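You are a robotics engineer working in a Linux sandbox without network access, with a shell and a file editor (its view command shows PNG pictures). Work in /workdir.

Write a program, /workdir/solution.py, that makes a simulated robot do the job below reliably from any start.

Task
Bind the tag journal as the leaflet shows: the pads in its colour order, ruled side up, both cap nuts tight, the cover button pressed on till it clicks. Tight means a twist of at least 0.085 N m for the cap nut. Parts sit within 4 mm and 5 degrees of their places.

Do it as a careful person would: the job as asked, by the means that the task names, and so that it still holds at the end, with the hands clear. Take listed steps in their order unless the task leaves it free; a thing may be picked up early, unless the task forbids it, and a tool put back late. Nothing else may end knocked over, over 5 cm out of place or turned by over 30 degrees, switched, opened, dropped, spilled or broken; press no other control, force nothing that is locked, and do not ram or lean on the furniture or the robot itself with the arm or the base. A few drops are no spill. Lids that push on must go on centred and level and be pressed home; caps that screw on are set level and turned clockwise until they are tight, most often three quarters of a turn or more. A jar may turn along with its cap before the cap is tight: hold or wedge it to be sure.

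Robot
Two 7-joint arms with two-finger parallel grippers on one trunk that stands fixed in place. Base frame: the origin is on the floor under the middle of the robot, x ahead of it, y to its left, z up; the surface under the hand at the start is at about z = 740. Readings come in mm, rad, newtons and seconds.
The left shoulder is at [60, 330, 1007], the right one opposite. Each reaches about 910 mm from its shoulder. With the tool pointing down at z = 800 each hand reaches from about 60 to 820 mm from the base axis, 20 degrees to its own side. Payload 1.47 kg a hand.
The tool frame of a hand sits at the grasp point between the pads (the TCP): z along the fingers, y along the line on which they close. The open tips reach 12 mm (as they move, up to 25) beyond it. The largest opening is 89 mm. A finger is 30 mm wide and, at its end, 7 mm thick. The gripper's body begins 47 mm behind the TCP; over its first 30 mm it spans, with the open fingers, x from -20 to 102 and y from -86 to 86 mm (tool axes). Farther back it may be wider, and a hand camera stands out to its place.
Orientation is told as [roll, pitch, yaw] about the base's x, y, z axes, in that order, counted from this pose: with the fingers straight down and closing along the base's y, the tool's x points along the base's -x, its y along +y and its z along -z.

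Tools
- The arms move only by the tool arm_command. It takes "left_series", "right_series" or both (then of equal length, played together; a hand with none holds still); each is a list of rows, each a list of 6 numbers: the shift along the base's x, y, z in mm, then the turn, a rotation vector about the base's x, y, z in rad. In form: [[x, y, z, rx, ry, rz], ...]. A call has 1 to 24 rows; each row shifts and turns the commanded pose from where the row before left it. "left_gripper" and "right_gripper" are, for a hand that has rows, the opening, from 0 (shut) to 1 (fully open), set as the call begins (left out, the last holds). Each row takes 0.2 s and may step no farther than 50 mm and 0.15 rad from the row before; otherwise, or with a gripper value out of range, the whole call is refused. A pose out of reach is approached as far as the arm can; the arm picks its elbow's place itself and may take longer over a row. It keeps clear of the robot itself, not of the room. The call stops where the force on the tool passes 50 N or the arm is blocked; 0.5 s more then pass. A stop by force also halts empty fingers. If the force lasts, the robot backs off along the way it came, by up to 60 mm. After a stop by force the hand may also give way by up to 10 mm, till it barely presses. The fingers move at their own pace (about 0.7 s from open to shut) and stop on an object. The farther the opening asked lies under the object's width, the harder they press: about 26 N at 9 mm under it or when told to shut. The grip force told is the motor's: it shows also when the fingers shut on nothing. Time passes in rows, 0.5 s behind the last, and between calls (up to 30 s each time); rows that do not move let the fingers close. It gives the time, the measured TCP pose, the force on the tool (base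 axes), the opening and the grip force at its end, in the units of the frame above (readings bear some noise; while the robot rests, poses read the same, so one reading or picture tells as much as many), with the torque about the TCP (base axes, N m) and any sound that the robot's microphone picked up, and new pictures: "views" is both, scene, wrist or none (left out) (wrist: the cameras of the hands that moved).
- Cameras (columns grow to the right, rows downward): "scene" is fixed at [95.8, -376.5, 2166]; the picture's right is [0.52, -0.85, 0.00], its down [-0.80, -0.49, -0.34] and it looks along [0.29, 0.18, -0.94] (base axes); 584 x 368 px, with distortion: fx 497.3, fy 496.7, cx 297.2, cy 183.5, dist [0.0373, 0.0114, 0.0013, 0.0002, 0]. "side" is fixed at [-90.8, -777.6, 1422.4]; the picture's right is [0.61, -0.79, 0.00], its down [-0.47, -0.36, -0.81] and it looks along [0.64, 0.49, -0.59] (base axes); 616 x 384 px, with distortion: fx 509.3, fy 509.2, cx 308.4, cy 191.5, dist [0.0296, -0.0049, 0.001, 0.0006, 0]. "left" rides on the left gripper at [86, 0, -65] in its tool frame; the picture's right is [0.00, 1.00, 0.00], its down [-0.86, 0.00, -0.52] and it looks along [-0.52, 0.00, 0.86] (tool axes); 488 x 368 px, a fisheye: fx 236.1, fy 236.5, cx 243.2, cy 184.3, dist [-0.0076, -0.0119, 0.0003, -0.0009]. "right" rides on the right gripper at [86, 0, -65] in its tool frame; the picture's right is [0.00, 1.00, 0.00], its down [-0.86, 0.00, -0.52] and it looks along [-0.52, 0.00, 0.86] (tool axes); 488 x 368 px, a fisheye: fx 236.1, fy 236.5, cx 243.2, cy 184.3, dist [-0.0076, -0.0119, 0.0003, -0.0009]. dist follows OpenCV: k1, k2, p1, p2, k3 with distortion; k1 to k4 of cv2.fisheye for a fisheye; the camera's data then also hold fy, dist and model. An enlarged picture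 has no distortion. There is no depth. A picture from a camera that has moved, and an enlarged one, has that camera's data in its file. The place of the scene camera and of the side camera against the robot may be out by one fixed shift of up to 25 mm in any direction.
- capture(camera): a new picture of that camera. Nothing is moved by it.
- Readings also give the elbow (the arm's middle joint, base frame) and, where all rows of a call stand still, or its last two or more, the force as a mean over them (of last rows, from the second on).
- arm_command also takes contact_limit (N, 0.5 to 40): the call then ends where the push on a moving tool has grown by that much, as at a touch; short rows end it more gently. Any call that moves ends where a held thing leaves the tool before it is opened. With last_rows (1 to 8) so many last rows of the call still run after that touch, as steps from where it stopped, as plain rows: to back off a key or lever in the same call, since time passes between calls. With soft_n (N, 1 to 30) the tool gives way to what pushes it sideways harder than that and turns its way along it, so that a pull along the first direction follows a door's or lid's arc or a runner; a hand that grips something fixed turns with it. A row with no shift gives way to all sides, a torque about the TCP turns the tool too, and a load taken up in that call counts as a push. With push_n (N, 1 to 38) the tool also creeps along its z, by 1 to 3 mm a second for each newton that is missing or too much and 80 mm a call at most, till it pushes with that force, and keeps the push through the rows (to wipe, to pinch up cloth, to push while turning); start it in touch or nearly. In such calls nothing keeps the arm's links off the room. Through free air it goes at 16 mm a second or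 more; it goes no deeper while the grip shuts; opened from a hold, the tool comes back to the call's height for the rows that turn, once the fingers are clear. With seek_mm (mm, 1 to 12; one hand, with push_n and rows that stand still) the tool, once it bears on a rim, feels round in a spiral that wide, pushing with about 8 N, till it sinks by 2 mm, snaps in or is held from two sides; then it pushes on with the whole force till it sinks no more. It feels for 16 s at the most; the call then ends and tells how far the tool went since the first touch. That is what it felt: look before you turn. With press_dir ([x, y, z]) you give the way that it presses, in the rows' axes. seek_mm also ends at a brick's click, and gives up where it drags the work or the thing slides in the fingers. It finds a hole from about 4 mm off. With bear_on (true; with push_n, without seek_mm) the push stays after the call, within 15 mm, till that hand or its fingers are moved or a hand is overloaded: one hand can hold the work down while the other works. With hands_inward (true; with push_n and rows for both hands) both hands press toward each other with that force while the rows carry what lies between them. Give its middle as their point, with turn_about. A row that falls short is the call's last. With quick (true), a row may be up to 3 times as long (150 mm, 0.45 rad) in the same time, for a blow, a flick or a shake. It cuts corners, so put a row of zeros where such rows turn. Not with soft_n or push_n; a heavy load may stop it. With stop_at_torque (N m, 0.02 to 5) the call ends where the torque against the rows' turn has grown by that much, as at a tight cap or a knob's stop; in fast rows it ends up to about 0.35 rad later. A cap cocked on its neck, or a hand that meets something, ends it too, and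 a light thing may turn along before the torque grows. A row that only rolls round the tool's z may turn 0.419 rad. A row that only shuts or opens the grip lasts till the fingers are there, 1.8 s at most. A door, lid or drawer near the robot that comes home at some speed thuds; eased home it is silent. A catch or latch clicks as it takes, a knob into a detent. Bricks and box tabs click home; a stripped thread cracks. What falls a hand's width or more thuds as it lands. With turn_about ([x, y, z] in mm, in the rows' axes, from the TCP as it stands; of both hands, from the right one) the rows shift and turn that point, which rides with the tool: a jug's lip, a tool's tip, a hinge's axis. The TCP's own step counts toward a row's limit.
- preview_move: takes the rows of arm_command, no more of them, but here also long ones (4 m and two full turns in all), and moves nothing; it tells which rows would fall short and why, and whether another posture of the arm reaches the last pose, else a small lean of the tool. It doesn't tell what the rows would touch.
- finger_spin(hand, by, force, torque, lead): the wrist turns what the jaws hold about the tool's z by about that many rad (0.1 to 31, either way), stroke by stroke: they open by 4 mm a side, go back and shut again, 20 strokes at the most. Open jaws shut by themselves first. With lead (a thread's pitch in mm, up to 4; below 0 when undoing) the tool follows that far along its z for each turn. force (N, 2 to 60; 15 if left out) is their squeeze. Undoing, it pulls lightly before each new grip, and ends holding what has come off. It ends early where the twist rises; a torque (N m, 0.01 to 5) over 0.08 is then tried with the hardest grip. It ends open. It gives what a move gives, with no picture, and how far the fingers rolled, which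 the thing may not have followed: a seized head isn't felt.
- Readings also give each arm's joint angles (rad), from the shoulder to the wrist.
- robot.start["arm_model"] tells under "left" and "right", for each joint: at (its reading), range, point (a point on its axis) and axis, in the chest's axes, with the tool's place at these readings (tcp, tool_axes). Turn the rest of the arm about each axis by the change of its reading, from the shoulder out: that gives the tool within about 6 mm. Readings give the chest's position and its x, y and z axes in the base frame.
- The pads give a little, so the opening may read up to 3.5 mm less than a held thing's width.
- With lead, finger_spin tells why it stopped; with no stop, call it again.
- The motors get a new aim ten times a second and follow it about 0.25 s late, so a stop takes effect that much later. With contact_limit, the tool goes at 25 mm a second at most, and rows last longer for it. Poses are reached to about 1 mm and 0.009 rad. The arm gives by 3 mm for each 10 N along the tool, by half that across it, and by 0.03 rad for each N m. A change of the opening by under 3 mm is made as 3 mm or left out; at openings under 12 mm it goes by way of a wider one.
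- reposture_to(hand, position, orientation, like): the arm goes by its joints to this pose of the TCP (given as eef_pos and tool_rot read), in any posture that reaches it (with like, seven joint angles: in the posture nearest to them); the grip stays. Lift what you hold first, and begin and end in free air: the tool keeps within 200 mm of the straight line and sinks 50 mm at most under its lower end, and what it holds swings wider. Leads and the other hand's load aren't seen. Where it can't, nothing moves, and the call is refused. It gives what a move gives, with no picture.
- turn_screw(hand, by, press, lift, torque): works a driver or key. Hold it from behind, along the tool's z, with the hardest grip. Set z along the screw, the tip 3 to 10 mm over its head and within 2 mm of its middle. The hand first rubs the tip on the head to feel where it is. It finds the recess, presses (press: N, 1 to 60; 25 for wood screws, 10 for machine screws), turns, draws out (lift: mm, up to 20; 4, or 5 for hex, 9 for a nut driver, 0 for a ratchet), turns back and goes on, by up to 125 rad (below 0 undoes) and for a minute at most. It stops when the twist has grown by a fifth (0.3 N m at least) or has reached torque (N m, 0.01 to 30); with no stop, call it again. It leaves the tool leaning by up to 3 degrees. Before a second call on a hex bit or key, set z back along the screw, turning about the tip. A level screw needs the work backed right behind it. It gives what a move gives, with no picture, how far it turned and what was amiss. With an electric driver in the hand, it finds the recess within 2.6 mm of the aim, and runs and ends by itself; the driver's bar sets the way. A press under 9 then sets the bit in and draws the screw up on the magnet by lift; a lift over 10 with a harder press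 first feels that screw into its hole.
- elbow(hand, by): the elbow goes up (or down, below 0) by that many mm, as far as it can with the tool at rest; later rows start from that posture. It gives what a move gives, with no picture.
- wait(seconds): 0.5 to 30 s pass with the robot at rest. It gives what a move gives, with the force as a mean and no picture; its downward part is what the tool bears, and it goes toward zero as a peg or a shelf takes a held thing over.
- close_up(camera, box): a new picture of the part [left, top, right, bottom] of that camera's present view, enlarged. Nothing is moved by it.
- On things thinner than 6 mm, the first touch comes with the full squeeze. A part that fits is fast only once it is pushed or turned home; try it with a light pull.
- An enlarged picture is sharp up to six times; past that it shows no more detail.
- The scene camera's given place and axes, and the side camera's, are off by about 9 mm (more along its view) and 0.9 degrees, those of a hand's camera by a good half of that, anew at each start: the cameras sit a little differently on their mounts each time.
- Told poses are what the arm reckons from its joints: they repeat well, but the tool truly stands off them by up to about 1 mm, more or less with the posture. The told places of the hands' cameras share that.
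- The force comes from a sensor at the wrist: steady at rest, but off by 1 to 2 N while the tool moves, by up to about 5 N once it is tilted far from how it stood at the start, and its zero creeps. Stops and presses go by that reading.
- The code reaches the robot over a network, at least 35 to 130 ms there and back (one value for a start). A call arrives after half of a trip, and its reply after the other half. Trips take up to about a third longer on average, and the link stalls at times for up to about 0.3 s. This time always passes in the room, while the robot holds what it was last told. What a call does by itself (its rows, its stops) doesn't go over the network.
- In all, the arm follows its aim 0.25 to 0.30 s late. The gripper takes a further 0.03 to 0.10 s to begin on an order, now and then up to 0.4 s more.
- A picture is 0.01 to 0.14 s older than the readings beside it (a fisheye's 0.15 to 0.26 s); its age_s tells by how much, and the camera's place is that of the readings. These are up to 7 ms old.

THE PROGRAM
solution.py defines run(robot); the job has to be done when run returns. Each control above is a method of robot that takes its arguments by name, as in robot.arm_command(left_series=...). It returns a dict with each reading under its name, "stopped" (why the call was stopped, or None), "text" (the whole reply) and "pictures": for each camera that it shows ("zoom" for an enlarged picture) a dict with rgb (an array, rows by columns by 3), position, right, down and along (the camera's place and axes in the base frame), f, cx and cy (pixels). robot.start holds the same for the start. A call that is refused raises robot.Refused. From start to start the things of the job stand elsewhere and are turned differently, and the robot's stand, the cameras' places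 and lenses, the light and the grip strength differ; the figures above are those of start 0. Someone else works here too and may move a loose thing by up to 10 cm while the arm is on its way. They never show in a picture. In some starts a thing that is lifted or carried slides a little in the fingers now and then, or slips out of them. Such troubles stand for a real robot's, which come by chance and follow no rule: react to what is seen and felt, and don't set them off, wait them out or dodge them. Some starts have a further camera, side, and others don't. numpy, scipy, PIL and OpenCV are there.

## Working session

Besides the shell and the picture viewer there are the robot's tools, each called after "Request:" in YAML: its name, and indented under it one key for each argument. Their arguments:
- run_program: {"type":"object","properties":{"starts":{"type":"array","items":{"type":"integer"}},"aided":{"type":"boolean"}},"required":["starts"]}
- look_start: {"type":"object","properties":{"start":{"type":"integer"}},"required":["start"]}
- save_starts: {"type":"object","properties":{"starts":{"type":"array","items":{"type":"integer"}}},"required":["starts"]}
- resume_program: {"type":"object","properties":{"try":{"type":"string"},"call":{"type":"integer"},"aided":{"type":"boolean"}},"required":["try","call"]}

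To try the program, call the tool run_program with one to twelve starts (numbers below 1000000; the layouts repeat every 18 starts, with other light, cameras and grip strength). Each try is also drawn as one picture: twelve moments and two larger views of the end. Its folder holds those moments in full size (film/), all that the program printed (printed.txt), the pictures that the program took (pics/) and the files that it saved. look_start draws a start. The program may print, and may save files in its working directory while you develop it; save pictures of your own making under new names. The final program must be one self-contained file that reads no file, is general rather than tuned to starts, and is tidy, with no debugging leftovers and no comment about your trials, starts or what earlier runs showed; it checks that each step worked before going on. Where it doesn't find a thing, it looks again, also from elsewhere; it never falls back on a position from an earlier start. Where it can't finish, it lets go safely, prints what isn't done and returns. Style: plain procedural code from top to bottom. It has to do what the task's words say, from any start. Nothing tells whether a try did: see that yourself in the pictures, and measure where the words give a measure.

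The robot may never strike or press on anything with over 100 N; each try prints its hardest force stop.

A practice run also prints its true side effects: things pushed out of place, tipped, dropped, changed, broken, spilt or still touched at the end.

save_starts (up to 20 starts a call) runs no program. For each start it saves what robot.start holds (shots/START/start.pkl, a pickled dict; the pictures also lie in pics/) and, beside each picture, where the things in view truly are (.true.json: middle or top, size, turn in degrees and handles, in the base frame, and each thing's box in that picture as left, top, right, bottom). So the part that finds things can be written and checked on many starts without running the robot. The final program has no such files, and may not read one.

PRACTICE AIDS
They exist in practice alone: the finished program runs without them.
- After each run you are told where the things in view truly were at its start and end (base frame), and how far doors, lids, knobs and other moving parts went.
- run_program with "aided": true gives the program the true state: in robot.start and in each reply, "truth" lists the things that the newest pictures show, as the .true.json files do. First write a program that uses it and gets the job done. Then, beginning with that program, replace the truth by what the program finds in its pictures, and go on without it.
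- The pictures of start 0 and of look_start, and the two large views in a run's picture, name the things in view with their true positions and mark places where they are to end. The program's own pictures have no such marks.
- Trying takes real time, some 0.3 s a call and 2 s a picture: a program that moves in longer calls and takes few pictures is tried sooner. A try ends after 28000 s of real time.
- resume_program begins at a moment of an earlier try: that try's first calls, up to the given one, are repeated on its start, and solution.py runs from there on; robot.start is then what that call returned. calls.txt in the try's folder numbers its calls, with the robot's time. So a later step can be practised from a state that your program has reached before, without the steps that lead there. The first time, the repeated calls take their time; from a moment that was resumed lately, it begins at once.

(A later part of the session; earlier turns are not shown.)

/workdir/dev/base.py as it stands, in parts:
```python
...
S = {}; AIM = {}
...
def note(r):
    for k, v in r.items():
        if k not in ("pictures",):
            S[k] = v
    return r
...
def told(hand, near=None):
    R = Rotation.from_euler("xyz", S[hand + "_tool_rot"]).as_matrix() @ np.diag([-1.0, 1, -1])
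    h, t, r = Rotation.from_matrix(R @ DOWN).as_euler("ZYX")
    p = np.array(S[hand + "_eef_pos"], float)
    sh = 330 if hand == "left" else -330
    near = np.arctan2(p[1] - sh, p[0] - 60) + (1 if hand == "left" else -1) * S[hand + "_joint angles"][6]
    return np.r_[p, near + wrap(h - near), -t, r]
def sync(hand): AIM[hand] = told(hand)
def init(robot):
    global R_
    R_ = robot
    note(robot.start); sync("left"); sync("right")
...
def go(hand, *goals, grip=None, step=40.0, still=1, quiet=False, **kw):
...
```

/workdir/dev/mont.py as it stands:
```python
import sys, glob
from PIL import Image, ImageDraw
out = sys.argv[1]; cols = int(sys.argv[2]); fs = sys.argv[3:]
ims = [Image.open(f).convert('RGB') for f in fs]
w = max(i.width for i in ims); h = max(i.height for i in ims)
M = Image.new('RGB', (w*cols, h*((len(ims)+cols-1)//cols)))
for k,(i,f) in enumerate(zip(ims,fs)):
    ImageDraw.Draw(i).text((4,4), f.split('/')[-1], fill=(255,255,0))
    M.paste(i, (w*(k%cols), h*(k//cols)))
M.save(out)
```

View /workdir/runs/006_start3/film.png

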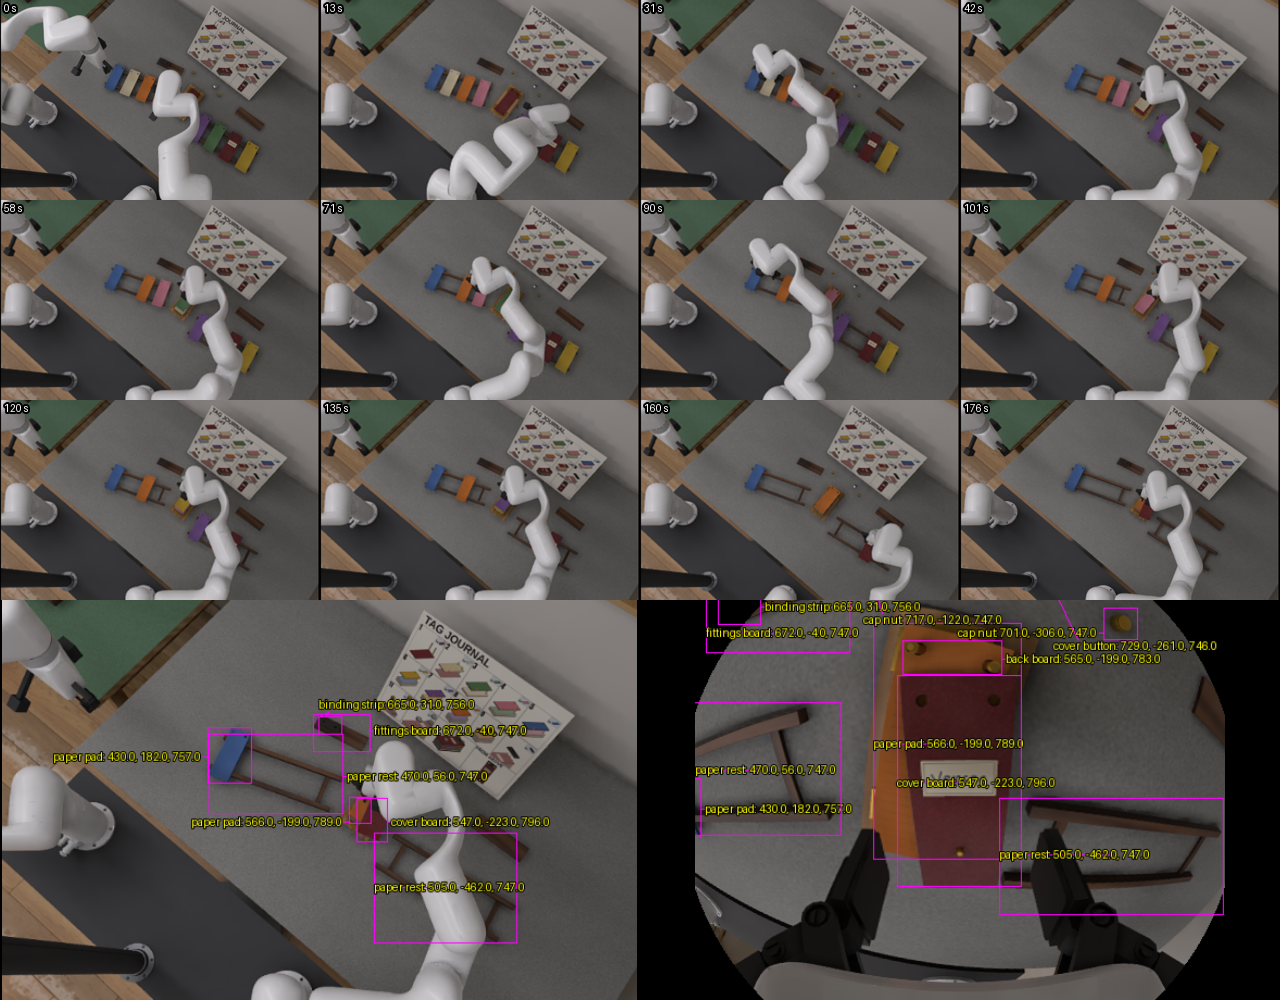

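```bash
cd /workdir; grep -vE "^(left_|right_[eftwg]|chest|right joints|stopped|time)" runs/006_start3/printed.txt | cut -c1-170 | sed -n 52,135p; python3 dev/mont.py tmp/m.png 6 $(ls runs/006_start3/pics/*zoom.png | sed -n 6,23p); python3 -c "
from PIL import Image
i=Image.open('tmp/m.png'); i.resize((i.width*2//3,i.height*2//3)).point(lambda v:min(255,v*1.4)).save('tmp/m.png')"
```

```text
right at [ 568.7   -197.4    783.9     -0.011   -0.002    0.002] err [-0.036 -0.026  2.953 -0.     0.     0.   ] F [0.1, -0.2, 0.8] w 56.1 24.8 t 65.8
holes z [767.90325223 767.90325223] want 767 time_s: 65.8
right_joint angles: [2.313, -1.138, -1.796, 1.916, -1.215, 1.23, 0.986]
right at [ 568.8   -197.4    783.9     -0.011   -0.002    0.002] err [ 0.05  0.   -0.25  0.    0.    0.  ] F [0.1, -0.3, 0.3] w 66.0 0.0 t 68.0
right at [ 568.8   -198.1    860.3     -0.011   -0.002    0.002] err [ 0.025 -0.7    0.3   -0.     0.     0.   ] F [0.0, -0.3, 0.2] w 66.0 0.1 t 69.2
right at [522.    -64.5   821.1     0.335  -0.      0.002] err [-0.651  0.21  -0.141  0.003 -0.     0.002] F [-0.2, -0.3, 0.2] w 69.9 0.1 t 71.2
  holes [[579.59, -63.51, 760.0], [567.7, -29.73, 760.0]] [(np.float64(3.2), np.float64(1.0)), (np.float64(3.25), np.float64(1.0))] k 1.0052
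pad [573.52288623 -46.6479034  759.34788126] 0.33823745208360445
right at [518.2   -65.3   774.6     0.343  -0.002   0.   ] err [-0.609  0.594 -0.45   0.004 -0.002  0.   ] F [0.1, -0.2, 0.1] w 69.9 0.0 t 72.8
right at [518.3   -65.3   774.8     0.343  -0.002   0.   ] err [-0.205  0.297 -0.025  0.002 -0.001  0.   ] F [0.0, 0.0, 0.2] w 56.1 24.7 t 74.0
right at [ 568.5   -198.8    839.8     -0.009   -0.       0.   ] err [ 0.2   -0.103  0.269 -0.004 -0.     0.   ] F [0.4, 0.0, -0.2] w 56.1 24.7 t 76.5
  holes [[626.01, -218.08, 824.27], [626.22, -182.02, 824.27]] [(np.float64(3.26), np.float64(0.97)), (np.float64(3.32), np.float64(0.93))] k 0.9984
in hand [[57.71, 18.76, 15.4], [57.61, -17.24, 15.4]]
  e [ 0.15  1.07 -9.4 ] 0.001
  e [-0.55  0.67 -9.4 ] 0.001
  e [ 0.35 -0.44 -9.2 ] -0.001
  e [-0.65  0.36 -9.4 ] -0.001
  e [ 0.05 -0.34 -8.8 ] -0.001
STOPPED stopped in row 11 (right hand): the force on the tool changed by as much as was asked; the commanded pose now lies on the row's line, as far along as the tool got
right at [ 569.4   -197.3    789.2     -0.009   -0.       0.002] err [ 0.776  0.342  2.495 -0.001 -0.     0.002] F [0.3, -0.9, 0.4] w 56.1 24.7 t 83.6
holes z [773.75768937 773.82968906] want 773 time_s: 83.6
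right_joint angles: [2.313, -1.117, -1.796, 1.916, -1.194, 1.225, 0.977]
right at [ 569.1   -197.2    789.4     -0.009   -0.       0.002] err [-0.3  0.1 -0.1  0.  -0.   0. ] F [-0.1, -0.1, 0.2] w 66.0 0.0 t 85.8
right at [ 568.5   -197.2    860.2     -0.009   -0.       0.002] err [-0.75  0.05  0.2  -0.   -0.    0.  ] F [0.2, 0.0, -0.2] w 66.0 0.1 t 87.0
right at [462.9   107.2   860.3     0.236   0.002   0.   ] err [ 26.173 -76.857  39.059  -0.061   0.002   0.   ] F [0.3, -0.2, 0.2] w 69.9 0.1 t 90.2
  holes [[492.29, 183.59, 760.0], [481.75, 217.9, 760.0]] [(np.float64(3.26), np.float64(1.0)), (np.float64(3.28), np.float64(1.0))] k 1.0031
pad [486.85569065 200.98165142 759.49076241] 0.2979358738147062
right at [463.4   107.8   859.7     0.234   0.003   0.   ] err [ 31.989 -76.156  84.65   -0.064   0.003   0.   ] F [0.3, 0.1, 0.1] w 69.9 0.1 t 91.0
right at [463.4   107.8   859.7     0.234   0.003  -0.002] err [ 15.995 -38.078  42.325  -0.032   0.002  -0.002] F [0.1, -0.4, 0.0] w 47.1 0.1 t 92.2
right at [ 576.5   -218.2    861.5     -0.021   -0.      -0.003] err [  8.2   -19.503  20.517  -0.016  -0.     -0.003] F [0.3, -0.1, 0.3] w 47.1 0.1 t 95.2
  holes [[608.85, -225.66, 844.52], [639.96, -199.49, 844.52]] [(np.float64(2.09), np.float64(0.33)), (np.float64(1.87), np.float64(0.72))] k 0.8857
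in hand [[37.7, 6.27, 7.72], [64.77, -17.47, 7.65]]
  e [ -1.54  14.7  -38.8 ] 0.8666
  e [ -4.2   10.63 -49.61] 0.0095
  e [ -2.44   4.85 -55.11] 0.0035
  e [ -1.24   2.95 -58.01] 0.0035
  e [ -0.44   0.75 -59.91] 0.0035
STOPPED stopped in row 20 (right hand): the force on the tool changed by as much as was asked; the commanded pose now lies on the row's line, as far along as the tool got
right at [ 596.5   -241.8    797.3      0.845    0.002   -0.   ] err [-0.1   -0.472 12.309  0.     0.     0.002] F [-0.4, -0.3, 1.2] w 47.1 0.3 t 106.1
holes z [789.65714914 789.78248743] want 779 time_s: 106.1
right_joint angles: [2.232, -1.466, -1.553, 1.824, -1.464, 1.56, 0.072]
right at [ 596.5   -241.7    797.4      0.843    0.002   -0.002] err [ 0.     0.1   -0.2   -0.001  0.    -0.001] F [-0.2, -0.4, 0.1] w 57.3 0.0 t 108.3
right at [ 596.3   -241.7    860.       0.843    0.002   -0.002] err [-0.2    0.05   0.    -0.001  0.    -0.   ] F [-0.1, -0.2, 0.0] w 57.3 0.1 t 109.5
right at [ 530.7   -591.8    821.1      0.13    -0.       0.002] err [-0.282  0.343 -0.141  0.007 -0.     0.002] F [-0.1, -0.2, 0.1] w 69.9 0.0 t 112.7
  holes [[587.36, -602.38, 760.0], [583.19, -566.8, 760.0]] [(np.float64(3.2), np.float64(0.97)), (np.float64(3.26), np.float64(1.0))] k 1.0048
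pad [ 585.1606447  -584.59135346  759.40633355] 0.11657474047137684
right at [ 527.9   -591.2    775.1      0.121   -0.       0.002] err [ 0.346  0.137  0.05   0.004 -0.     0.002] F [0.1, -0.2, 0.0] w 69.9 0.1 t 114.3
right at [ 527.9   -591.3    775.1      0.117   -0.       0.002] err [ 0.173 -0.031  0.025 -0.002 -0.     0.001] F [0.0, -0.2, 0.0] w 56.1 22.0 t 116.1
right at [ 567.4   -198.1    839.6     -0.007    0.002    0.001] err [-0.9    0.597  0.069 -0.002  0.002  0.001] F [0.2, -0.1, -0.1] w 56.1 22.4 t 119.9
  holes [[625.1, -217.07, 824.07], [624.55, -180.33, 824.07]] [(np.float64(3.28), np.float64(1.0)), (np.float64(2.48), np.float64(0.4))] k 0.9797
in hand [[58.21, 18.29, 14.02], [57.43, -17.71, 14.05]]
  e [  1.05  -0.22 -10.68] -0.0198
  e [ -0.13   0.3  -10.48] -0.0018
right at [ 568.2   -197.6    796.7     -0.025    0.002    0.   ] err [-0.339 -0.211 -0.321  0.001  0.    -0.001] F [-0.1, -0.2, -0.4] w 56.1 22.4 t 123.4
holes z [782.7973271  782.76133549] want 785 time_s: 123.4
right_joint angles: [2.272, -1.389, -1.595, 1.906, -1.407, 1.489, 1.051]
right at [ 568.4   -197.7    797.1     -0.025    0.002    0.002] err [ 0.015 -0.103 -0.13   0.     0.     0.001] F [0.0, -0.2, 0.2] w 66.0 0.0 t 125.6
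right at [ 568.6   -197.3    860.6     -0.025    0.002    0.002] err [0.208 0.349 0.6   0.    0.    0.   ] F [0.1, -0.4, 0.0] w 66.0 0.0 t 126.8
right at [ 502.2   -329.2    821.2      0.138   -0.002    0.002] err [-0.766 -0.179 -0.041 -0.002 -0.002  0.002] F [-0.1, -0.4, -0.2] w 69.9 0.1 t 128.8
  holes [[558.56, -339.05, 760.0], [553.72, -303.44, 760.0]] [(np.float64(3.23), np.float64(1.0)), (np.float64(3.29), np.float64(1.0))] k 1.0018
pad [ 556.09815586 -321.24756002  759.77112828] 0.1351573153004777
right at [ 498.8   -328.4    774.9      0.135   -0.004   -0.002] err [ 0.173  0.663 -0.15  -0.001 -0.004 -0.002] F [-0.2, 0.0, 0.2] w 69.9 0.0 t 130.4
right at [ 498.7   -328.4    775.       0.135   -0.002   -0.004] err [-0.014  0.331  0.025 -0.    -0.    -0.003] F [0.1, -0.3, 0.3] w 56.1 22.1 t 132.4
right at [ 568.6   -198.9    839.9     -0.009    0.002   -0.003] err [ 0.3   -0.203  0.369 -0.004  0.002 -0.003] F [0.1, 0.0, -0.4] w 56.1 22.1 t 134.8
  holes [[625.99, -217.98, 824.37], [626.32, -181.81, 824.37]] [(np.float64(3.24), np.float64(0.86)), (np.float64(3.32), np.float64(0.79))] k 0.9952
in hand [[57.62, 18.46, 15.32], [57.64, -17.54, 15.22]]
  e [ 0.05  0.92 -9.75] 0.0043
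  e [ 0.15  0.72 -9.65] 0.0043
  e [ 0.14  0.15 -9.45] -0.0039
right at [ 568.6   -197.9    804.8      0.       0.002   -0.004] err [ 0.027  0.512  0.547  0.003 -0.    -0.001] F [-0.2, -0.4, -0.3] w 56.1 22.1 t 139.1
holes z [789.66598697 789.62998705] want 791 time_s: 139.1
right_joint angles: [2.274, -1.388, -1.576, 1.901, -1.401, 1.508, 1.028]
right at [ 568.3   -198.1    805.3      0.       0.002   -0.004] err [-0.143  0.028  0.187  0.001 -0.    -0.   ] F [0.2, -0.2, 0.2] w 66.0 0.1 t 141.3
right at [ 568.9   -197.6    860.1      0.       0.002   -0.004] err [ 0.528  0.514  0.1    0.    -0.    -0.   ] F [0.2, 0.1, 0.2] w 66.0 0.2 t 142.5
right at [491.6    16.9   820.9     0.293  -0.     -0.002] err [-0.127 -0.157 -0.341 -0.004 -0.    -0.002] F [0.0, -0.2, -0.2] w 69.9 0.1 t 144.9
  holes [[548.84, 15.77, 760.0], [538.47, 49.87, 760.0]] [(np.float64(3.19), np.float64(0.97)), (np.float64(3.24), np.float64(1.0))] k 1.0098
pad [543.42345534  32.77734263 758.77612883] 0.29519843863411177
right at [487.5    16.5   775.      0.293  -0.     -0.002] err [-0.432  0.597 -0.05  -0.003 -0.    -0.002] F [-0.1, 0.1, -0.2] w 69.9 0.0 t 146.6
right at [487.8    15.8   774.8     0.293  -0.     -0.002] err [ 0.084 -0.402 -0.225 -0.001 -0.    -0.001] F [0.1, -0.1, 0.2] w 56.1 24.6 t 147.8
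right at [ 568.8   -198.8    839.9     -0.004   -0.       0.007] err [ 0.5   -0.103  0.369  0.001 -0.     0.007] F [0.4, -0.3, -0.1] w 56.1 25.5 t 150.6
  holes [[626.05, -217.41, 824.37], [626.12, -181.34, 824.37]] [(np.float64(3.22), np.float64(1.0)), (np.float64(3.32), np.float64(0.92))] k 0.9982
in hand [[57.36, 18.48, 15.26], [57.3, -17.52, 15.51]]
  e [ 0.17  0.4  -9.51] -0.0029
  e [ 0.27  0.1  -9.51] -0.0029
```

View /workdir/tmp/m.png

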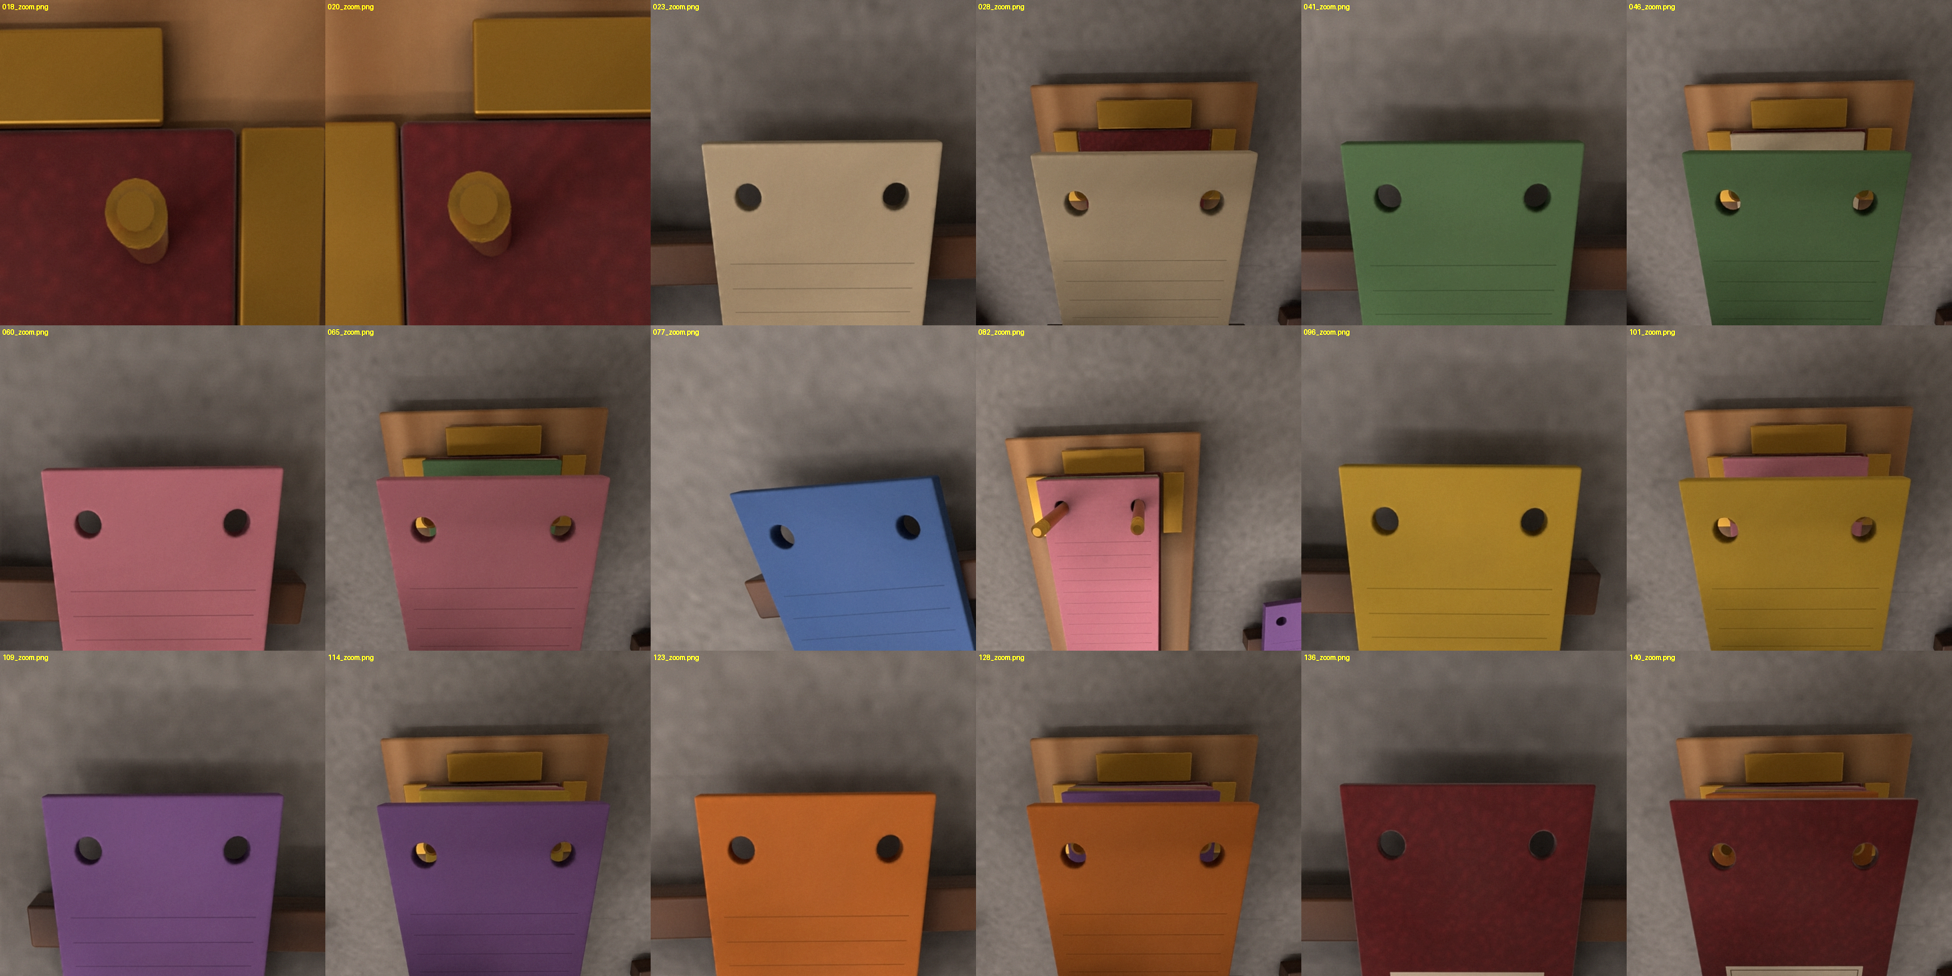

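```bash
cd /workdir; sed -n '55,68p' runs/006_start3/calls.txt; cat > dev/e5.py <<'EOF'
def run(robot):
    init(robot)
    np.set_printoptions(suppress=True, linewidth=200)
    H = "right"
    def j(r): print("   ", S["right_joint angles"], S["right_elbow"], r["stopped"], [l for l in r["text"].split("\n") if not l.startswith(("left_", "right_", "chest", "time", "right joints"))])
    print(robot.start.keys())
    r = go(H, [437, 184, 860, 0.297, 0, 0]); j(r); sync(H)
    r = go(H, [500, -100, 900, 0, 0, 0]); j(r); sync(H)
    r = note(robot.elbow(hand=H, by=400)); j(r); sync(H); print(told(H), S["time_s"])
    r = go(H, [437, 184, 860, 0.297, 0, 0]); j(r); sync(H)
    r = go(H, [500, -100, 900, 0, 0, 0]); j(r); sync(H)
    for g in ([500, -350, 850, 0, 0, 0], [500, -350, 850, 1.6, 0, 0], [500, -350, 850, -1.6, 0, 0], [500, -350, 850, 0, 0.5, 0], [380, -150, 850, 0, 0, 0], [565, -200, 850, 0, 0, 0], [500, -600, 850, 0, 0, 0], [565, -200, 850, 0, 0, 0], [770, -300, 850, 0, 0, 0], [785, -300, 850, 0, 0, 0], [800, -500, 800, 0, 0.4, 0], [860, -500, 800, 0, 0.6, 0], [565, -200, 850, 0, 0, 0]):
        r = go(H, g); j(r); sync(H)
EOF
cat dev/base.py dev/e5.py > solution.py
```

```text
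55 79.5 s arm_command
56 80.5 s arm_command
57 83.6 s arm_command
58 84.6 s arm_command
59 85.8 s arm_command
60 87.0 s arm_command
61 90.2 s arm_command
62 90.2 s close_up
63 91.0 s arm_command
64 92.2 s arm_command
65 95.2 s arm_command
66 95.3 s close_up
67 97.5 s arm_command
68 98.5 s arm_command
```

Request:
resume_program:
  try: "runs/006_start3"
  call: 60

```text
start 3: the program ran to its end; ended at 134 s after 18 calls; force stops 0; side effects: none; picture: runs/007_start3/film.png
truly, at the start (base frame, mm): paper pad middle [457.0, 99.0, 757.0], turned -73.0 degrees; paper pad middle [504.0, -418.0, 757.0], turned -83.0 degrees; paper pad middle [516.0, -67.0, 757.0], turned -71.0 degrees; paper pad middle [430.0, 182.0, 757.0], turned -73.0 degrees; paper pad middle [524.0, -593.0, 757.0], turned -83.0 degrees; paper pad middle [496.0, -330.0, 757.0], turned -82.0 degrees; paper pad middle [485.0, 15.0, 757.0], turned -73.0 degrees; cover board middle [513.0, -505.0, 758.0], turned -83.0 degrees; binding strip middle [665.0, 31.0, 756.0], turned -80.0 degrees; cap nut middle [717.0, -122.0, 747.0], turned 1.0 degrees; cap nut middle [701.0, -306.0, 747.0], turned 178.0 degrees; cover button middle [729.0, -261.0, 746.0], turned 125.0 degrees; back board middle [565.0, -200.0, 783.0], turned -90.0 degrees; paper rest middle [470.0, 56.0, 747.0], turned -72.0 degrees; paper rest middle [505.0, -462.0, 747.0], turned -83.0 degrees; fittings board middle [672.0, -4.0, 747.0], turned -80.0 degrees
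truly, at the end (base frame, mm): paper pad middle [566.0, -198.0, 759.0], turned -90.0 degrees; paper pad middle [566.0, -198.0, 765.0], turned -91.0 degrees; paper pad middle [566.0, -198.0, 771.0], turned -91.0 degrees; paper pad middle [430.0, 182.0, 757.0], turned -73.0 degrees; paper pad middle [524.0, -593.0, 757.0], turned -83.0 degrees; paper pad middle [496.0, -330.0, 757.0], turned -82.0 degrees; paper pad middle [485.0, 15.0, 757.0], turned -73.0 degrees; cover board middle [514.0, -505.0, 758.0], turned -83.0 degrees; binding strip middle [665.0, 31.0, 756.0], turned -80.0 degrees; cap nut middle [717.0, -122.0, 747.0], turned 1.0 degrees; cap nut middle [701.0, -306.0, 747.0], turned 178.0 degrees; cover button middle [729.0, -261.0, 746.0], turned 125.0 degrees; back board middle [565.0, -199.0, 783.0], turned -90.0 degrees; fittings board middle [672.0, -4.0, 747.0], turned -80.0 degrees; paper rest middle [505.0, -462.0, 747.0], turned -83.0 degrees; paper rest middle [470.0, 56.0, 747.0], turned -72.0 degrees
-348.9    850.1      0.009    0.494   -0.004] err [-0.4    1.1    0.1    0.009 -0.006 -0.004] F [0.3, 0.0, 0.1] w 66.0 0.0 t 112.8
    [1.405, -1.395, -1.457, 2.599, -1.785, 1.173, 0.956] [63.8, -622.0, 1064.0] None []
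right at [ 380.2   -150.     850.1     -0.002    0.003    0.002] err [ 0.2    0.     0.1   -0.002  0.003  0.002] F [0.2, -0.3, -0.1] w 66.0 0.1 t 114.8
    [2.046, -1.227, -1.358, 2.468, -1.196, 1.429, 1.384] [230.1, -548.0, 1116.2] None []
right at [ 565.6   -200.3    849.7     -0.002   -0.004    0.002] err [ 0.6   -0.3   -0.3   -0.002 -0.004  0.002] F [0.3, -0.2, 0.0] w 66.0 0.0 t 116.6
    [2.253, -1.25, -1.55, 1.892, -1.255, 1.489, 0.995] [276.0, -512.1, 1101.1] None []
right at [ 499.1   -599.7    850.2     -0.002   -0.002    0.002] err [-0.9    0.3    0.2   -0.002 -0.002  0.002] F [0.2, -0.2, 0.1] w 66.0 0.0 t 119.8
    [1.438, -1.339, -1.487, 1.915, -1.323, 1.569, 0.223] [74.0, -619.1, 1079.1] None []
right at [ 565.4   -199.7    849.6     -0.001    0.004   -0.007] err [ 0.4    0.3   -0.4   -0.001  0.004 -0.007] F [0.1, -0.3, 0.1] w 66.0 0.2 t 122.9
    [2.257, -1.243, -1.553, 1.895, -1.258, 1.489, 1.0] [276.0, -511.1, 1102.1] None []
right at [ 769.5   -299.5    850.4      0.002   -0.004    0.   ] err [-0.5    0.5    0.4    0.002 -0.004  0.   ] F [0.3, 0.3, 0.4] w 66.0 0.2 t 124.9
    [2.854, -1.368, -1.754, 0.623, -1.304, 1.634, 0.325] [352.1, -361.9, 1057.2] None []
right at [ 776.5   -300.2    849.9      0.002    0.002    0.002] err [-8.5   -0.2   -0.1    0.002  0.002  0.002] F [0.3, -0.4, -0.5] w 66.0 0.0 t 125.7
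    [2.99, -1.395, -1.778, 0.391, -1.309, 1.655, 0.229] [354.9, -323.0, 1048.1] None ['right hand out of reach, approached as far as the arm can: row 1 (row 1: the arm is stretched; short by 9.0 mm and 0.0 rad)']
right at [ 800.9   -500.3    800.8     -0.004    0.398    0.004] err [ 0.9   -0.3    0.8   -0.004 -0.002  0.004] F [0.4, -0.3, 0.0] w 66.0 0.1 t 128.6
    [2.274, -1.436, -1.808, 1.119, -1.438, 1.031, 0.253] [288.2, -520.0, 1034.0] None []
right at [ 858.9   -499.8    800.       0.009    0.602   -0.002] err [-1.1    0.2    0.     0.009  0.002 -0.002] F [-0.4, -0.4, 1.4] w 66.0 0.2 t 130.6
    [2.398, -1.538, -1.806, 0.911, -1.511, 0.812, 0.195] [310.2, -491.2, 1003.9] None []
right at [ 566.1   -200.1    849.3     -0.007   -0.003   -0.007] err [ 1.1   -0.1   -0.7   -0.007 -0.003 -0.007] F [0.1, -0.3, 0.0] w 66.0 0.0 t 134.4
    [2.262, -1.119, -1.634, 1.895, -1.157, 1.384, 0.969] [269.1, -501.1, 1131.7] None []
```

```bash
cd /workdir; head -22 runs/007_start3/printed.txt | cut -c1-330
```

```text
dict_keys(['stopped', 'text', 'time_s', 'left_eef_pos', 'left_tool_rot', 'left_wrist_force', 'left_wrist_torque', 'left_width', 'left_grip_force', 'left_joint angles', 'left_elbow', 'right_eef_pos', 'right_tool_rot', 'right_wrist_force', 'right_wrist_torque', 'right_width', 'right_grip_force', 'right_joint angles', 'right_elbow'
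right at [464.4   106.7   860.9     0.238  -0.     -0.004] err [ 27.4   -77.3     0.9    -0.059  -0.     -0.004] F [-0.3, -0.4, -0.2] w 66.0 0.1 t 89.8
    [3.061, -1.225, -1.644, 1.55, -1.223, 1.511, 1.21] [340.1, -300.0, 1103.1] None ['right hand out of reach, approached as far as the arm can: row 9 (row 9: joint 1 at its end (1 is at the shoulder); short by 8.0 mm and 0.0 rad)']
right at [ 499.6   -100.3    899.6     -0.002    0.002   -0.   ] err [-0.4   -0.3   -0.4   -0.002  0.002 -0.   ] F [0.1, 0.1, -0.2] w 66.0 0.1 t 91.8
    [2.4, -1.168, -1.445, 1.953, -1.154, 1.531, 1.23] [292.1, -472.2, 1127.9] None []
    [2.761, -0.255, -2.227, 2.04, -0.248, 0.956, 0.663] [172.9, -329.9, 1282.1] None ['right hand out of reach, approached as far as the arm can: row 1']
[ 499.8        -100.          900.3           0.00040735    0.002        -0.002     ] 93.5
right at [452.8   111.5   870.      0.215  -0.002   0.007] err [ 15.8   -72.5    10.     -0.082  -0.002   0.007] F [0.0, -0.3, -0.3] w 66.0 0.1 t 95.7
    [3.06, -1.265, -1.578, 1.566, -1.262, 1.559, 1.267] [343.1, -300.0, 1094.9] None ['right hand out of reach, approached as far as the arm can: row 7 (row 7: joint 1 at its end (1 is at the shoulder); short by 37.0 mm and 0.035 rad)']
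right at [ 500.4   -100.7    899.7      0.006    0.001   -0.005] err [ 0.4   -0.7   -0.3    0.006  0.001 -0.005] F [0.1, -0.2, 0.1] w 66.0 0.0 t 97.8
    [2.417, -1.237, -1.408, 1.943, -1.206, 1.6, 1.244] [299.7, -473.0, 1111.1] None []
right at [ 499.6   -349.3    850.3     -0.004    0.002    0.002] err [-0.4    0.7    0.3   -0.004  0.002  0.002] F [0.1, 0.1, 0.3] w 66.0 0.1 t 100.2
    [1.74, -1.403, -1.396, 2.203, -1.332, 1.607, 0.826] [160.0, -604.1, 1065.0] None []
right at [ 499.8   -350.2    850.1      1.601    0.004    0.   ] err [-0.2   -0.2    0.1    0.001  0.004  0.   ] F [0.4, 0.0, -0.1] w 66.0 0.1 t 103.4
    [1.765, -1.511, -1.354, 2.196, -1.393, 1.709, -0.764] [165.9, -607.0, 1035.0] None []
right at [ 499.6   -351.1    850.4     -1.603   -0.      -0.002] err [-0.4   -1.1    0.4   -0.003 -0.    -0.002] F [0.0, -0.3, 0.1] w 66.0 0.0 t 108.8
    [1.717, -1.257, -1.449, 2.206, -1.246, 1.482, 2.388] [152.0, -596.0, 1103.1] None []
right at [ 499.6   -348.9    850.1      0.009    0.494   -0.004] err [-0.4    1.1    0.1    0.009 -0.006 -0.004] F [0.3, 0.0, 0.1] w 66.0 0.0 t 112.8
    [1.405, -1.395, -1.457, 2.599, -1.785, 1.173, 0.956] [63.8, -622.0, 1064.0] None []
right at [ 380.2   -150.     850.1     -0.002    0.003    0.002] err [ 0.2    0.     0.1   -0.002  0.003  0.002] F [0.2, -0.3, -0.1] w 66.0 0.1 t 114.8
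    [2.046, -1.227, -1.358, 2.468, -1.196, 1.429, 1.384] [230.1, -548.0, 1116.2] None []
right at [ 565.6   -200.3    849.7     -0.002   -0.004    0.002] err [ 0.6   -0.3   -0.3   -0.002 -0.004  0.002] F [0.3, -0.2, 0.0] w 66.0 0.0 t 116.6
```

```bash
cd /workdir; cat > dev/e6.py <<'EOF'
def run(robot):
    init(robot)
    np.set_printoptions(suppress=True, linewidth=200)
    def j(H, g, r): print(H, g, "J", S[H + "_joint angles"], S[H + "_elbow"], S["time_s"], r["stopped"], [l for l in r["text"].split("\n") if not l.startswith(("left_", "right_", "chest", "time", "right joints", "left joints"))])
    for H, s in (("left", -1), ("right", 1)):
        r = note(robot.reposture_to(hand=H, position=[520, -330 * s, 1000], orientation=[0, 0, np.pi], like=[-0.9, 0.6, 1.0, 1.9, -0.5, 1.2, 0.0])); j(H, None, r); sync(H)
    for H, s in (("left", -1), ("right", 1)):
        for g in ([500, -350, 850, 0, 0, 0], [500, -350, 850, 1.6, 0, 0], [500, -350, 850, -1.6, 0, 0], [500, -350, 850, 0, 0.5, 0], [380, -150, 850, 0, 0, 0], [565, -200, 850, 0, 0, 0], [500, -600, 850, 0, 0, 0], [565, -200, 850, 0, 0, 0], [437, 100, 860, 0.3, 0, 0], [565, -200, 850, 0, 0, 0], [390, -320, 800, 0, 0, 0], [565, -200, 850, 0, 0, 0], [390, -320, 1000, 0, 0.5, 0], [565, -200, 850, 0, 0, 0], [770, -300, 850, 0, 0, 0], [800, -500, 800, 0, 0.4, 0], [860, -500, 800, 0, 0.6, 0], [565, -200, 850, 0, 0, 0], [380, -150, 800, 0, 1.2, 0], [565, -200, 850, 0, 0, 0], [300, -600, 950, 0, 0, 0], [565, -200, 850, 0, 0, 0], [350, -550, 950, 0, 0, 0]):
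            r = go(H, np.array(g) * [1, s, 1, s, 1, s], quiet=True); j(H, g, r); sync(H)
        robot.capture(camera="side")
EOF
cat dev/base.py dev/e6.py > solution.py
```

```text
(no output)
```

Request:
run_program:
  starts: [3]
  aided: true

```text
start 3: the program ran to its end; ended at 131 s after 50 calls; force stops 0; side effects: none; picture: runs/008_start3/film.png
truly, at the start (base frame, mm): paper pad middle [457.0, 99.0, 757.0], turned -73.0 degrees; paper pad middle [504.0, -418.0, 757.0], turned -83.0 degrees; paper pad middle [516.0, -67.0, 757.0], turned -71.0 degrees; paper pad middle [430.0, 182.0, 757.0], turned -73.0 degrees; paper pad middle [524.0, -593.0, 757.0], turned -83.0 degrees; paper pad middle [496.0, -330.0, 757.0], turned -82.0 degrees; paper pad middle [485.0, 15.0, 757.0], turned -73.0 degrees; cover board middle [513.0, -505.0, 758.0], turned -83.0 degrees; binding strip middle [665.0, 31.0, 756.0], turned -80.0 degrees; cap nut middle [717.0, -122.0, 747.0], turned 1.0 degrees; cap nut middle [701.0, -306.0, 747.0], turned 178.0 degrees; cover button middle [729.0, -261.0, 746.0], turned 125.0 degrees; back board middle [565.0, -200.0, 783.0], turned -90.0 degrees; paper rest middle [470.0, 56.0, 747.0], turned -72.0 degrees; paper rest middle [505.0, -462.0, 747.0], turned -83.0 degrees; fittings board middle [672.0, -4.0, 747.0], turned -80.0 degrees
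truly, at the end (base frame, mm): paper pad middle [457.0, 99.0, 757.0], turned -73.0 degrees; paper pad middle [504.0, -418.0, 757.0], turned -83.0 degrees; paper pad middle [516.0, -67.0, 757.0], turned -71.0 degrees; paper pad middle [430.0, 182.0, 757.0], turned -73.0 degrees; paper pad middle [524.0, -593.0, 757.0], turned -83.0 degrees; paper pad middle [496.0, -330.0, 757.0], turned -82.0 degrees; paper pad middle [485.0, 15.0, 757.0], turned -73.0 degrees; cover board middle [513.0, -505.0, 758.0], turned -83.0 degrees; binding strip middle [665.0, 31.0, 756.0], turned -80.0 degrees; cap nut middle [717.0, -122.0, 747.0], turned 1.0 degrees; cap nut middle [701.0, -306.0, 747.0], turned 178.0 degrees; cover button middle [729.0, -261.0, 746.0], turned 125.0 degrees; paper rest middle [505.0, -462.0, 747.0], turned -83.0 degrees; fittings board middle [697.0, -500.0, 743.0], turned -90.0 degrees; upright middle [560.0, 923.0, 840.0], turned -90.0 degrees
, -338.0, 1295.1] 79.6 None []
right [500, -350, 850, 0, 0.5, 0] J [0.239, -0.059, -0.225, 2.731, 0.339, -0.037, -0.333] [95.1, -333.0, 1303.0] 83.4 None []
right [380, -150, 850, 0, 0, 0] J [0.091, -0.166, 0.429, 2.578, 0.098, 0.717, 0.44] [56.9, -308.1, 1304.2] 85.5 None []
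right [565, -200, 850, 0, 0, 0] J [-0.019, 0.328, 0.291, 1.988, -0.127, 0.843, 0.347] [202.1, -317.9, 1267.8] 87.3 None []
right [500, -600, 850, 0, 0, 0] J [-0.55, 0.3, -0.003, 2.012, 0.003, 0.834, -0.555] [177.0, -401.8, 1271.0] 90.4 None []
right [565, -200, 850, 0, 0, 0] J [0.017, 0.319, 0.251, 2.0, -0.11, 0.834, 0.326] [199.9, -315.0, 1269.0] 93.4 None []
right [437, 100, 860, 0.3, 0, 0] J [0.456, 0.496, 0.463, 1.749, -0.262, 0.96, 0.719] [212.0, -230.0, 1241.9] 96.2 None []
right [565, -200, 850, 0, 0, 0] J [-0.002, 0.321, 0.267, 2.002, -0.105, 0.826, 0.319] [199.9, -316.1, 1269.1] 98.8 None []
right [390, -320, 800, 0, 0, 0] J [-0.14, -0.129, 0.18, 2.74, 0.042, 0.532, 0.005] [75.0, -322.8, 1304.1] 100.8 None []
right [565, -200, 850, 0, 0, 0] J [-0.037, 0.328, 0.309, 1.99, -0.133, 0.848, 0.347] [202.1, -319.0, 1267.9] 102.8 None []
right [390, -320, 1000, 0, 0.5, 0] J [-0.054, -0.934, 0.091, 2.852, 0.101, 0.719, -0.044] [-143.9, -314.0, 1223.1] 105.0 None []
right [565, -200, 850, 0, 0, 0] J [-0.059, 0.326, 0.332, 1.998, -0.143, 0.836, 0.351] [202.2, -321.0, 1268.8] 107.2 None []
right [770, -300, 850, 0, 0, 0] J [-0.037, 1.091, 0.211, 0.712, -0.192, 1.353, 0.105] [343.9, -329.1, 1096.9] 109.3 None []
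right [800, -500, 800, 0, 0.4, 0] J [-0.408, 0.977, 0.248, 1.218, -0.155, 0.583, -0.192] [314.0, -425.9, 1128.0] 111.3 None []
right [860, -500, 800, 0, 0.6, 0] J [-0.379, 1.159, 0.276, 0.991, -0.143, 0.435, -0.229] [334.0, -423.9, 1078.1] 112.5 None []
right [565, -200, 850, 0, 0, 0] J [-0.031, 0.325, 0.304, 1.998, -0.133, 0.834, 0.349] [201.1, -318.9, 1269.0] 115.5 None []
right [380, -150, 800, 0, 1.2, 0] J [0.545, 0.143, 0.412, 2.896, -2.142, 1.183, 3.005] [126.1, -265.9, 1290.2] 118.3 None []
right [565, -200, 850, 0, 0, 0] J [0.021, 0.319, 0.244, 1.998, -0.099, 0.833, 0.321] [200.1, -314.2, 1269.0] 121.1 None []
right [300, -600, 950, 0, 0, 0] J [-0.518, -0.365, -0.3, 2.44, -0.126, 1.056, -0.74] [2.0, -315.1, 1299.3] 124.6 None []
right [565, -200, 850, 0, 0, 0] J [0.003, 0.325, 0.267, 1.991, -0.115, 0.843, 0.333] [202.0, -316.1, 1269.0] 128.0 None []
right [350, -550, 950, 0, 0, 0] J [-0.429, -0.344, -0.208, 2.429, -0.077, 1.049, -0.585] [9.9, -319.0, 1300.0] 131.2 None []
```

```bash
cd /workdir; cat runs/008_start3/printed.txt | cut -c1-260 | sed -n '1,25p'
```

```text
left None J [-0.361, -0.054, 0.353, 2.004, 0.021, 1.19, -0.017] [97.9, 325.0, 1301.8] 3.5 None []
right None J [-0.41, -0.054, 0.401, 2.002, 0.021, 1.19, -0.019] [97.9, -324.0, 1302.0] 7.0 None []
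left [500, -350, 850, 0, 0, 0] J [-0.361, 0.079, 0.318, 2.32, -0.035, 0.749, -0.021] [134.2, 340.0, 1294.9] 8.6 None []
left [500, -350, 850, 1.6, 0, 0] J [-0.414, 0.084, 0.368, 2.316, -0.044, 0.749, -1.611] [135.1, 342.0, 1294.8] 11.8 None []
left [500, -350, 850, -1.6, 0, 0] J [-0.227, 0.079, 0.18, 2.316, -0.017, 0.745, 1.562] [135.1, 338.1, 1295.0] 17.2 None []
left [500, -350, 850, 0, 0.5, 0] J [0.159, -0.065, -0.185, 2.742, 0.133, -0.038, -0.154] [94.1, 334.1, 1302.9] 21.2 None []
left [380, -150, 850, 0, 0, 0] J [0.229, -0.159, 0.29, 2.58, 0.065, 0.714, 0.459] [60.2, 314.8, 1303.8] 23.2 None []
left [565, -200, 850, 0, 0, 0] J [0.101, 0.319, 0.161, 1.993, -0.068, 0.834, 0.3] [200.0, 306.9, 1268.9] 25.0 None []
left [500, -600, 850, 0, 0, 0] J [-0.435, 0.302, -0.126, 2.012, 0.051, 0.836, -0.586] [181.0, 393.9, 1271.2] 28.0 None []
left [565, -200, 850, 0, 0, 0] J [0.113, 0.314, 0.148, 1.995, -0.058, 0.841, 0.293] [198.1, 305.9, 1270.1] 31.0 None []
left [437, 100, 860, 0.3, 0, 0] J [0.531, 0.471, 0.375, 1.765, -0.22, 0.939, 0.693] [202.9, 224.0, 1246.2] 33.8 None []
left [565, -200, 850, 0, 0, 0] J [0.084, 0.323, 0.175, 1.988, -0.066, 0.845, 0.297] [201.1, 309.0, 1268.9] 36.4 None []
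left [390, -320, 800, 0, 0, 0] J [-0.045, -0.131, 0.084, 2.745, 0.021, 0.522, 0.019] [73.9, 326.0, 1303.9] 38.4 None []
left [565, -200, 850, 0, 0, 0] J [0.087, 0.318, 0.176, 1.993, -0.077, 0.838, 0.304] [200.1, 307.8, 1269.2] 40.4 None []
left [390, -320, 1000, 0, 0.5, 0] J [0.007, -0.927, 0.031, 2.848, 0.014, 0.723, 0.024] [-142.9, 330.0, 1224.9] 42.6 None []
left [565, -200, 850, 0, 0, 0] J [0.044, 0.319, 0.222, 1.997, -0.093, 0.838, 0.319] [199.9, 311.8, 1269.0] 44.9 None []
left [770, -300, 850, 0, 0, 0] J [-0.007, 1.087, 0.131, 0.709, -0.119, 1.349, 0.08] [343.8, 325.2, 1097.0] 47.2 None []
left [800, -500, 800, 0, 0.4, 0] J [-0.365, 0.967, 0.182, 1.229, -0.065, 0.565, -0.241] [316.1, 418.0, 1131.1] 49.3 None []
left [860, -500, 800, 0, 0.6, 0] J [-0.344, 1.15, 0.211, 0.997, -0.051, 0.429, -0.274] [335.2, 416.8, 1080.0] 50.5 None []
left [565, -200, 850, 0, 0, 0] J [0.091, 0.316, 0.173, 1.997, -0.068, 0.834, 0.295] [199.1, 308.0, 1269.2] 53.5 None []
left [380, -150, 800, 0, 1.2, 0] J [0.677, 0.14, 0.283, 2.896, -2.142, 1.173, 3.023] [121.0, 261.9, 1290.1] 56.4 None []
left [565, -200, 850, 0, 0, 0] J [0.138, 0.316, 0.124, 1.991, -0.056, 0.84, 0.293] [198.0, 304.0, 1269.1] 59.2 None []
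left [300, -600, 950, 0, 0, 0] J [-0.393, -0.384, -0.415, 2.436, -0.178, 1.061, -0.695] [-7.9, 325.0, 1297.0] 62.6 None []
left [565, -200, 850, 0, 0, 0] J [0.108, 0.318, 0.154, 1.997, -0.065, 0.829, 0.298] [198.8, 307.2, 1269.0] 66.2 None []
left [350, -550, 950, 0, 0, 0] J [-0.325, -0.354, -0.305, 2.429, -0.117, 1.054, -0.552] [3.2, 326.7, 1299.0] 69.3 None []
```

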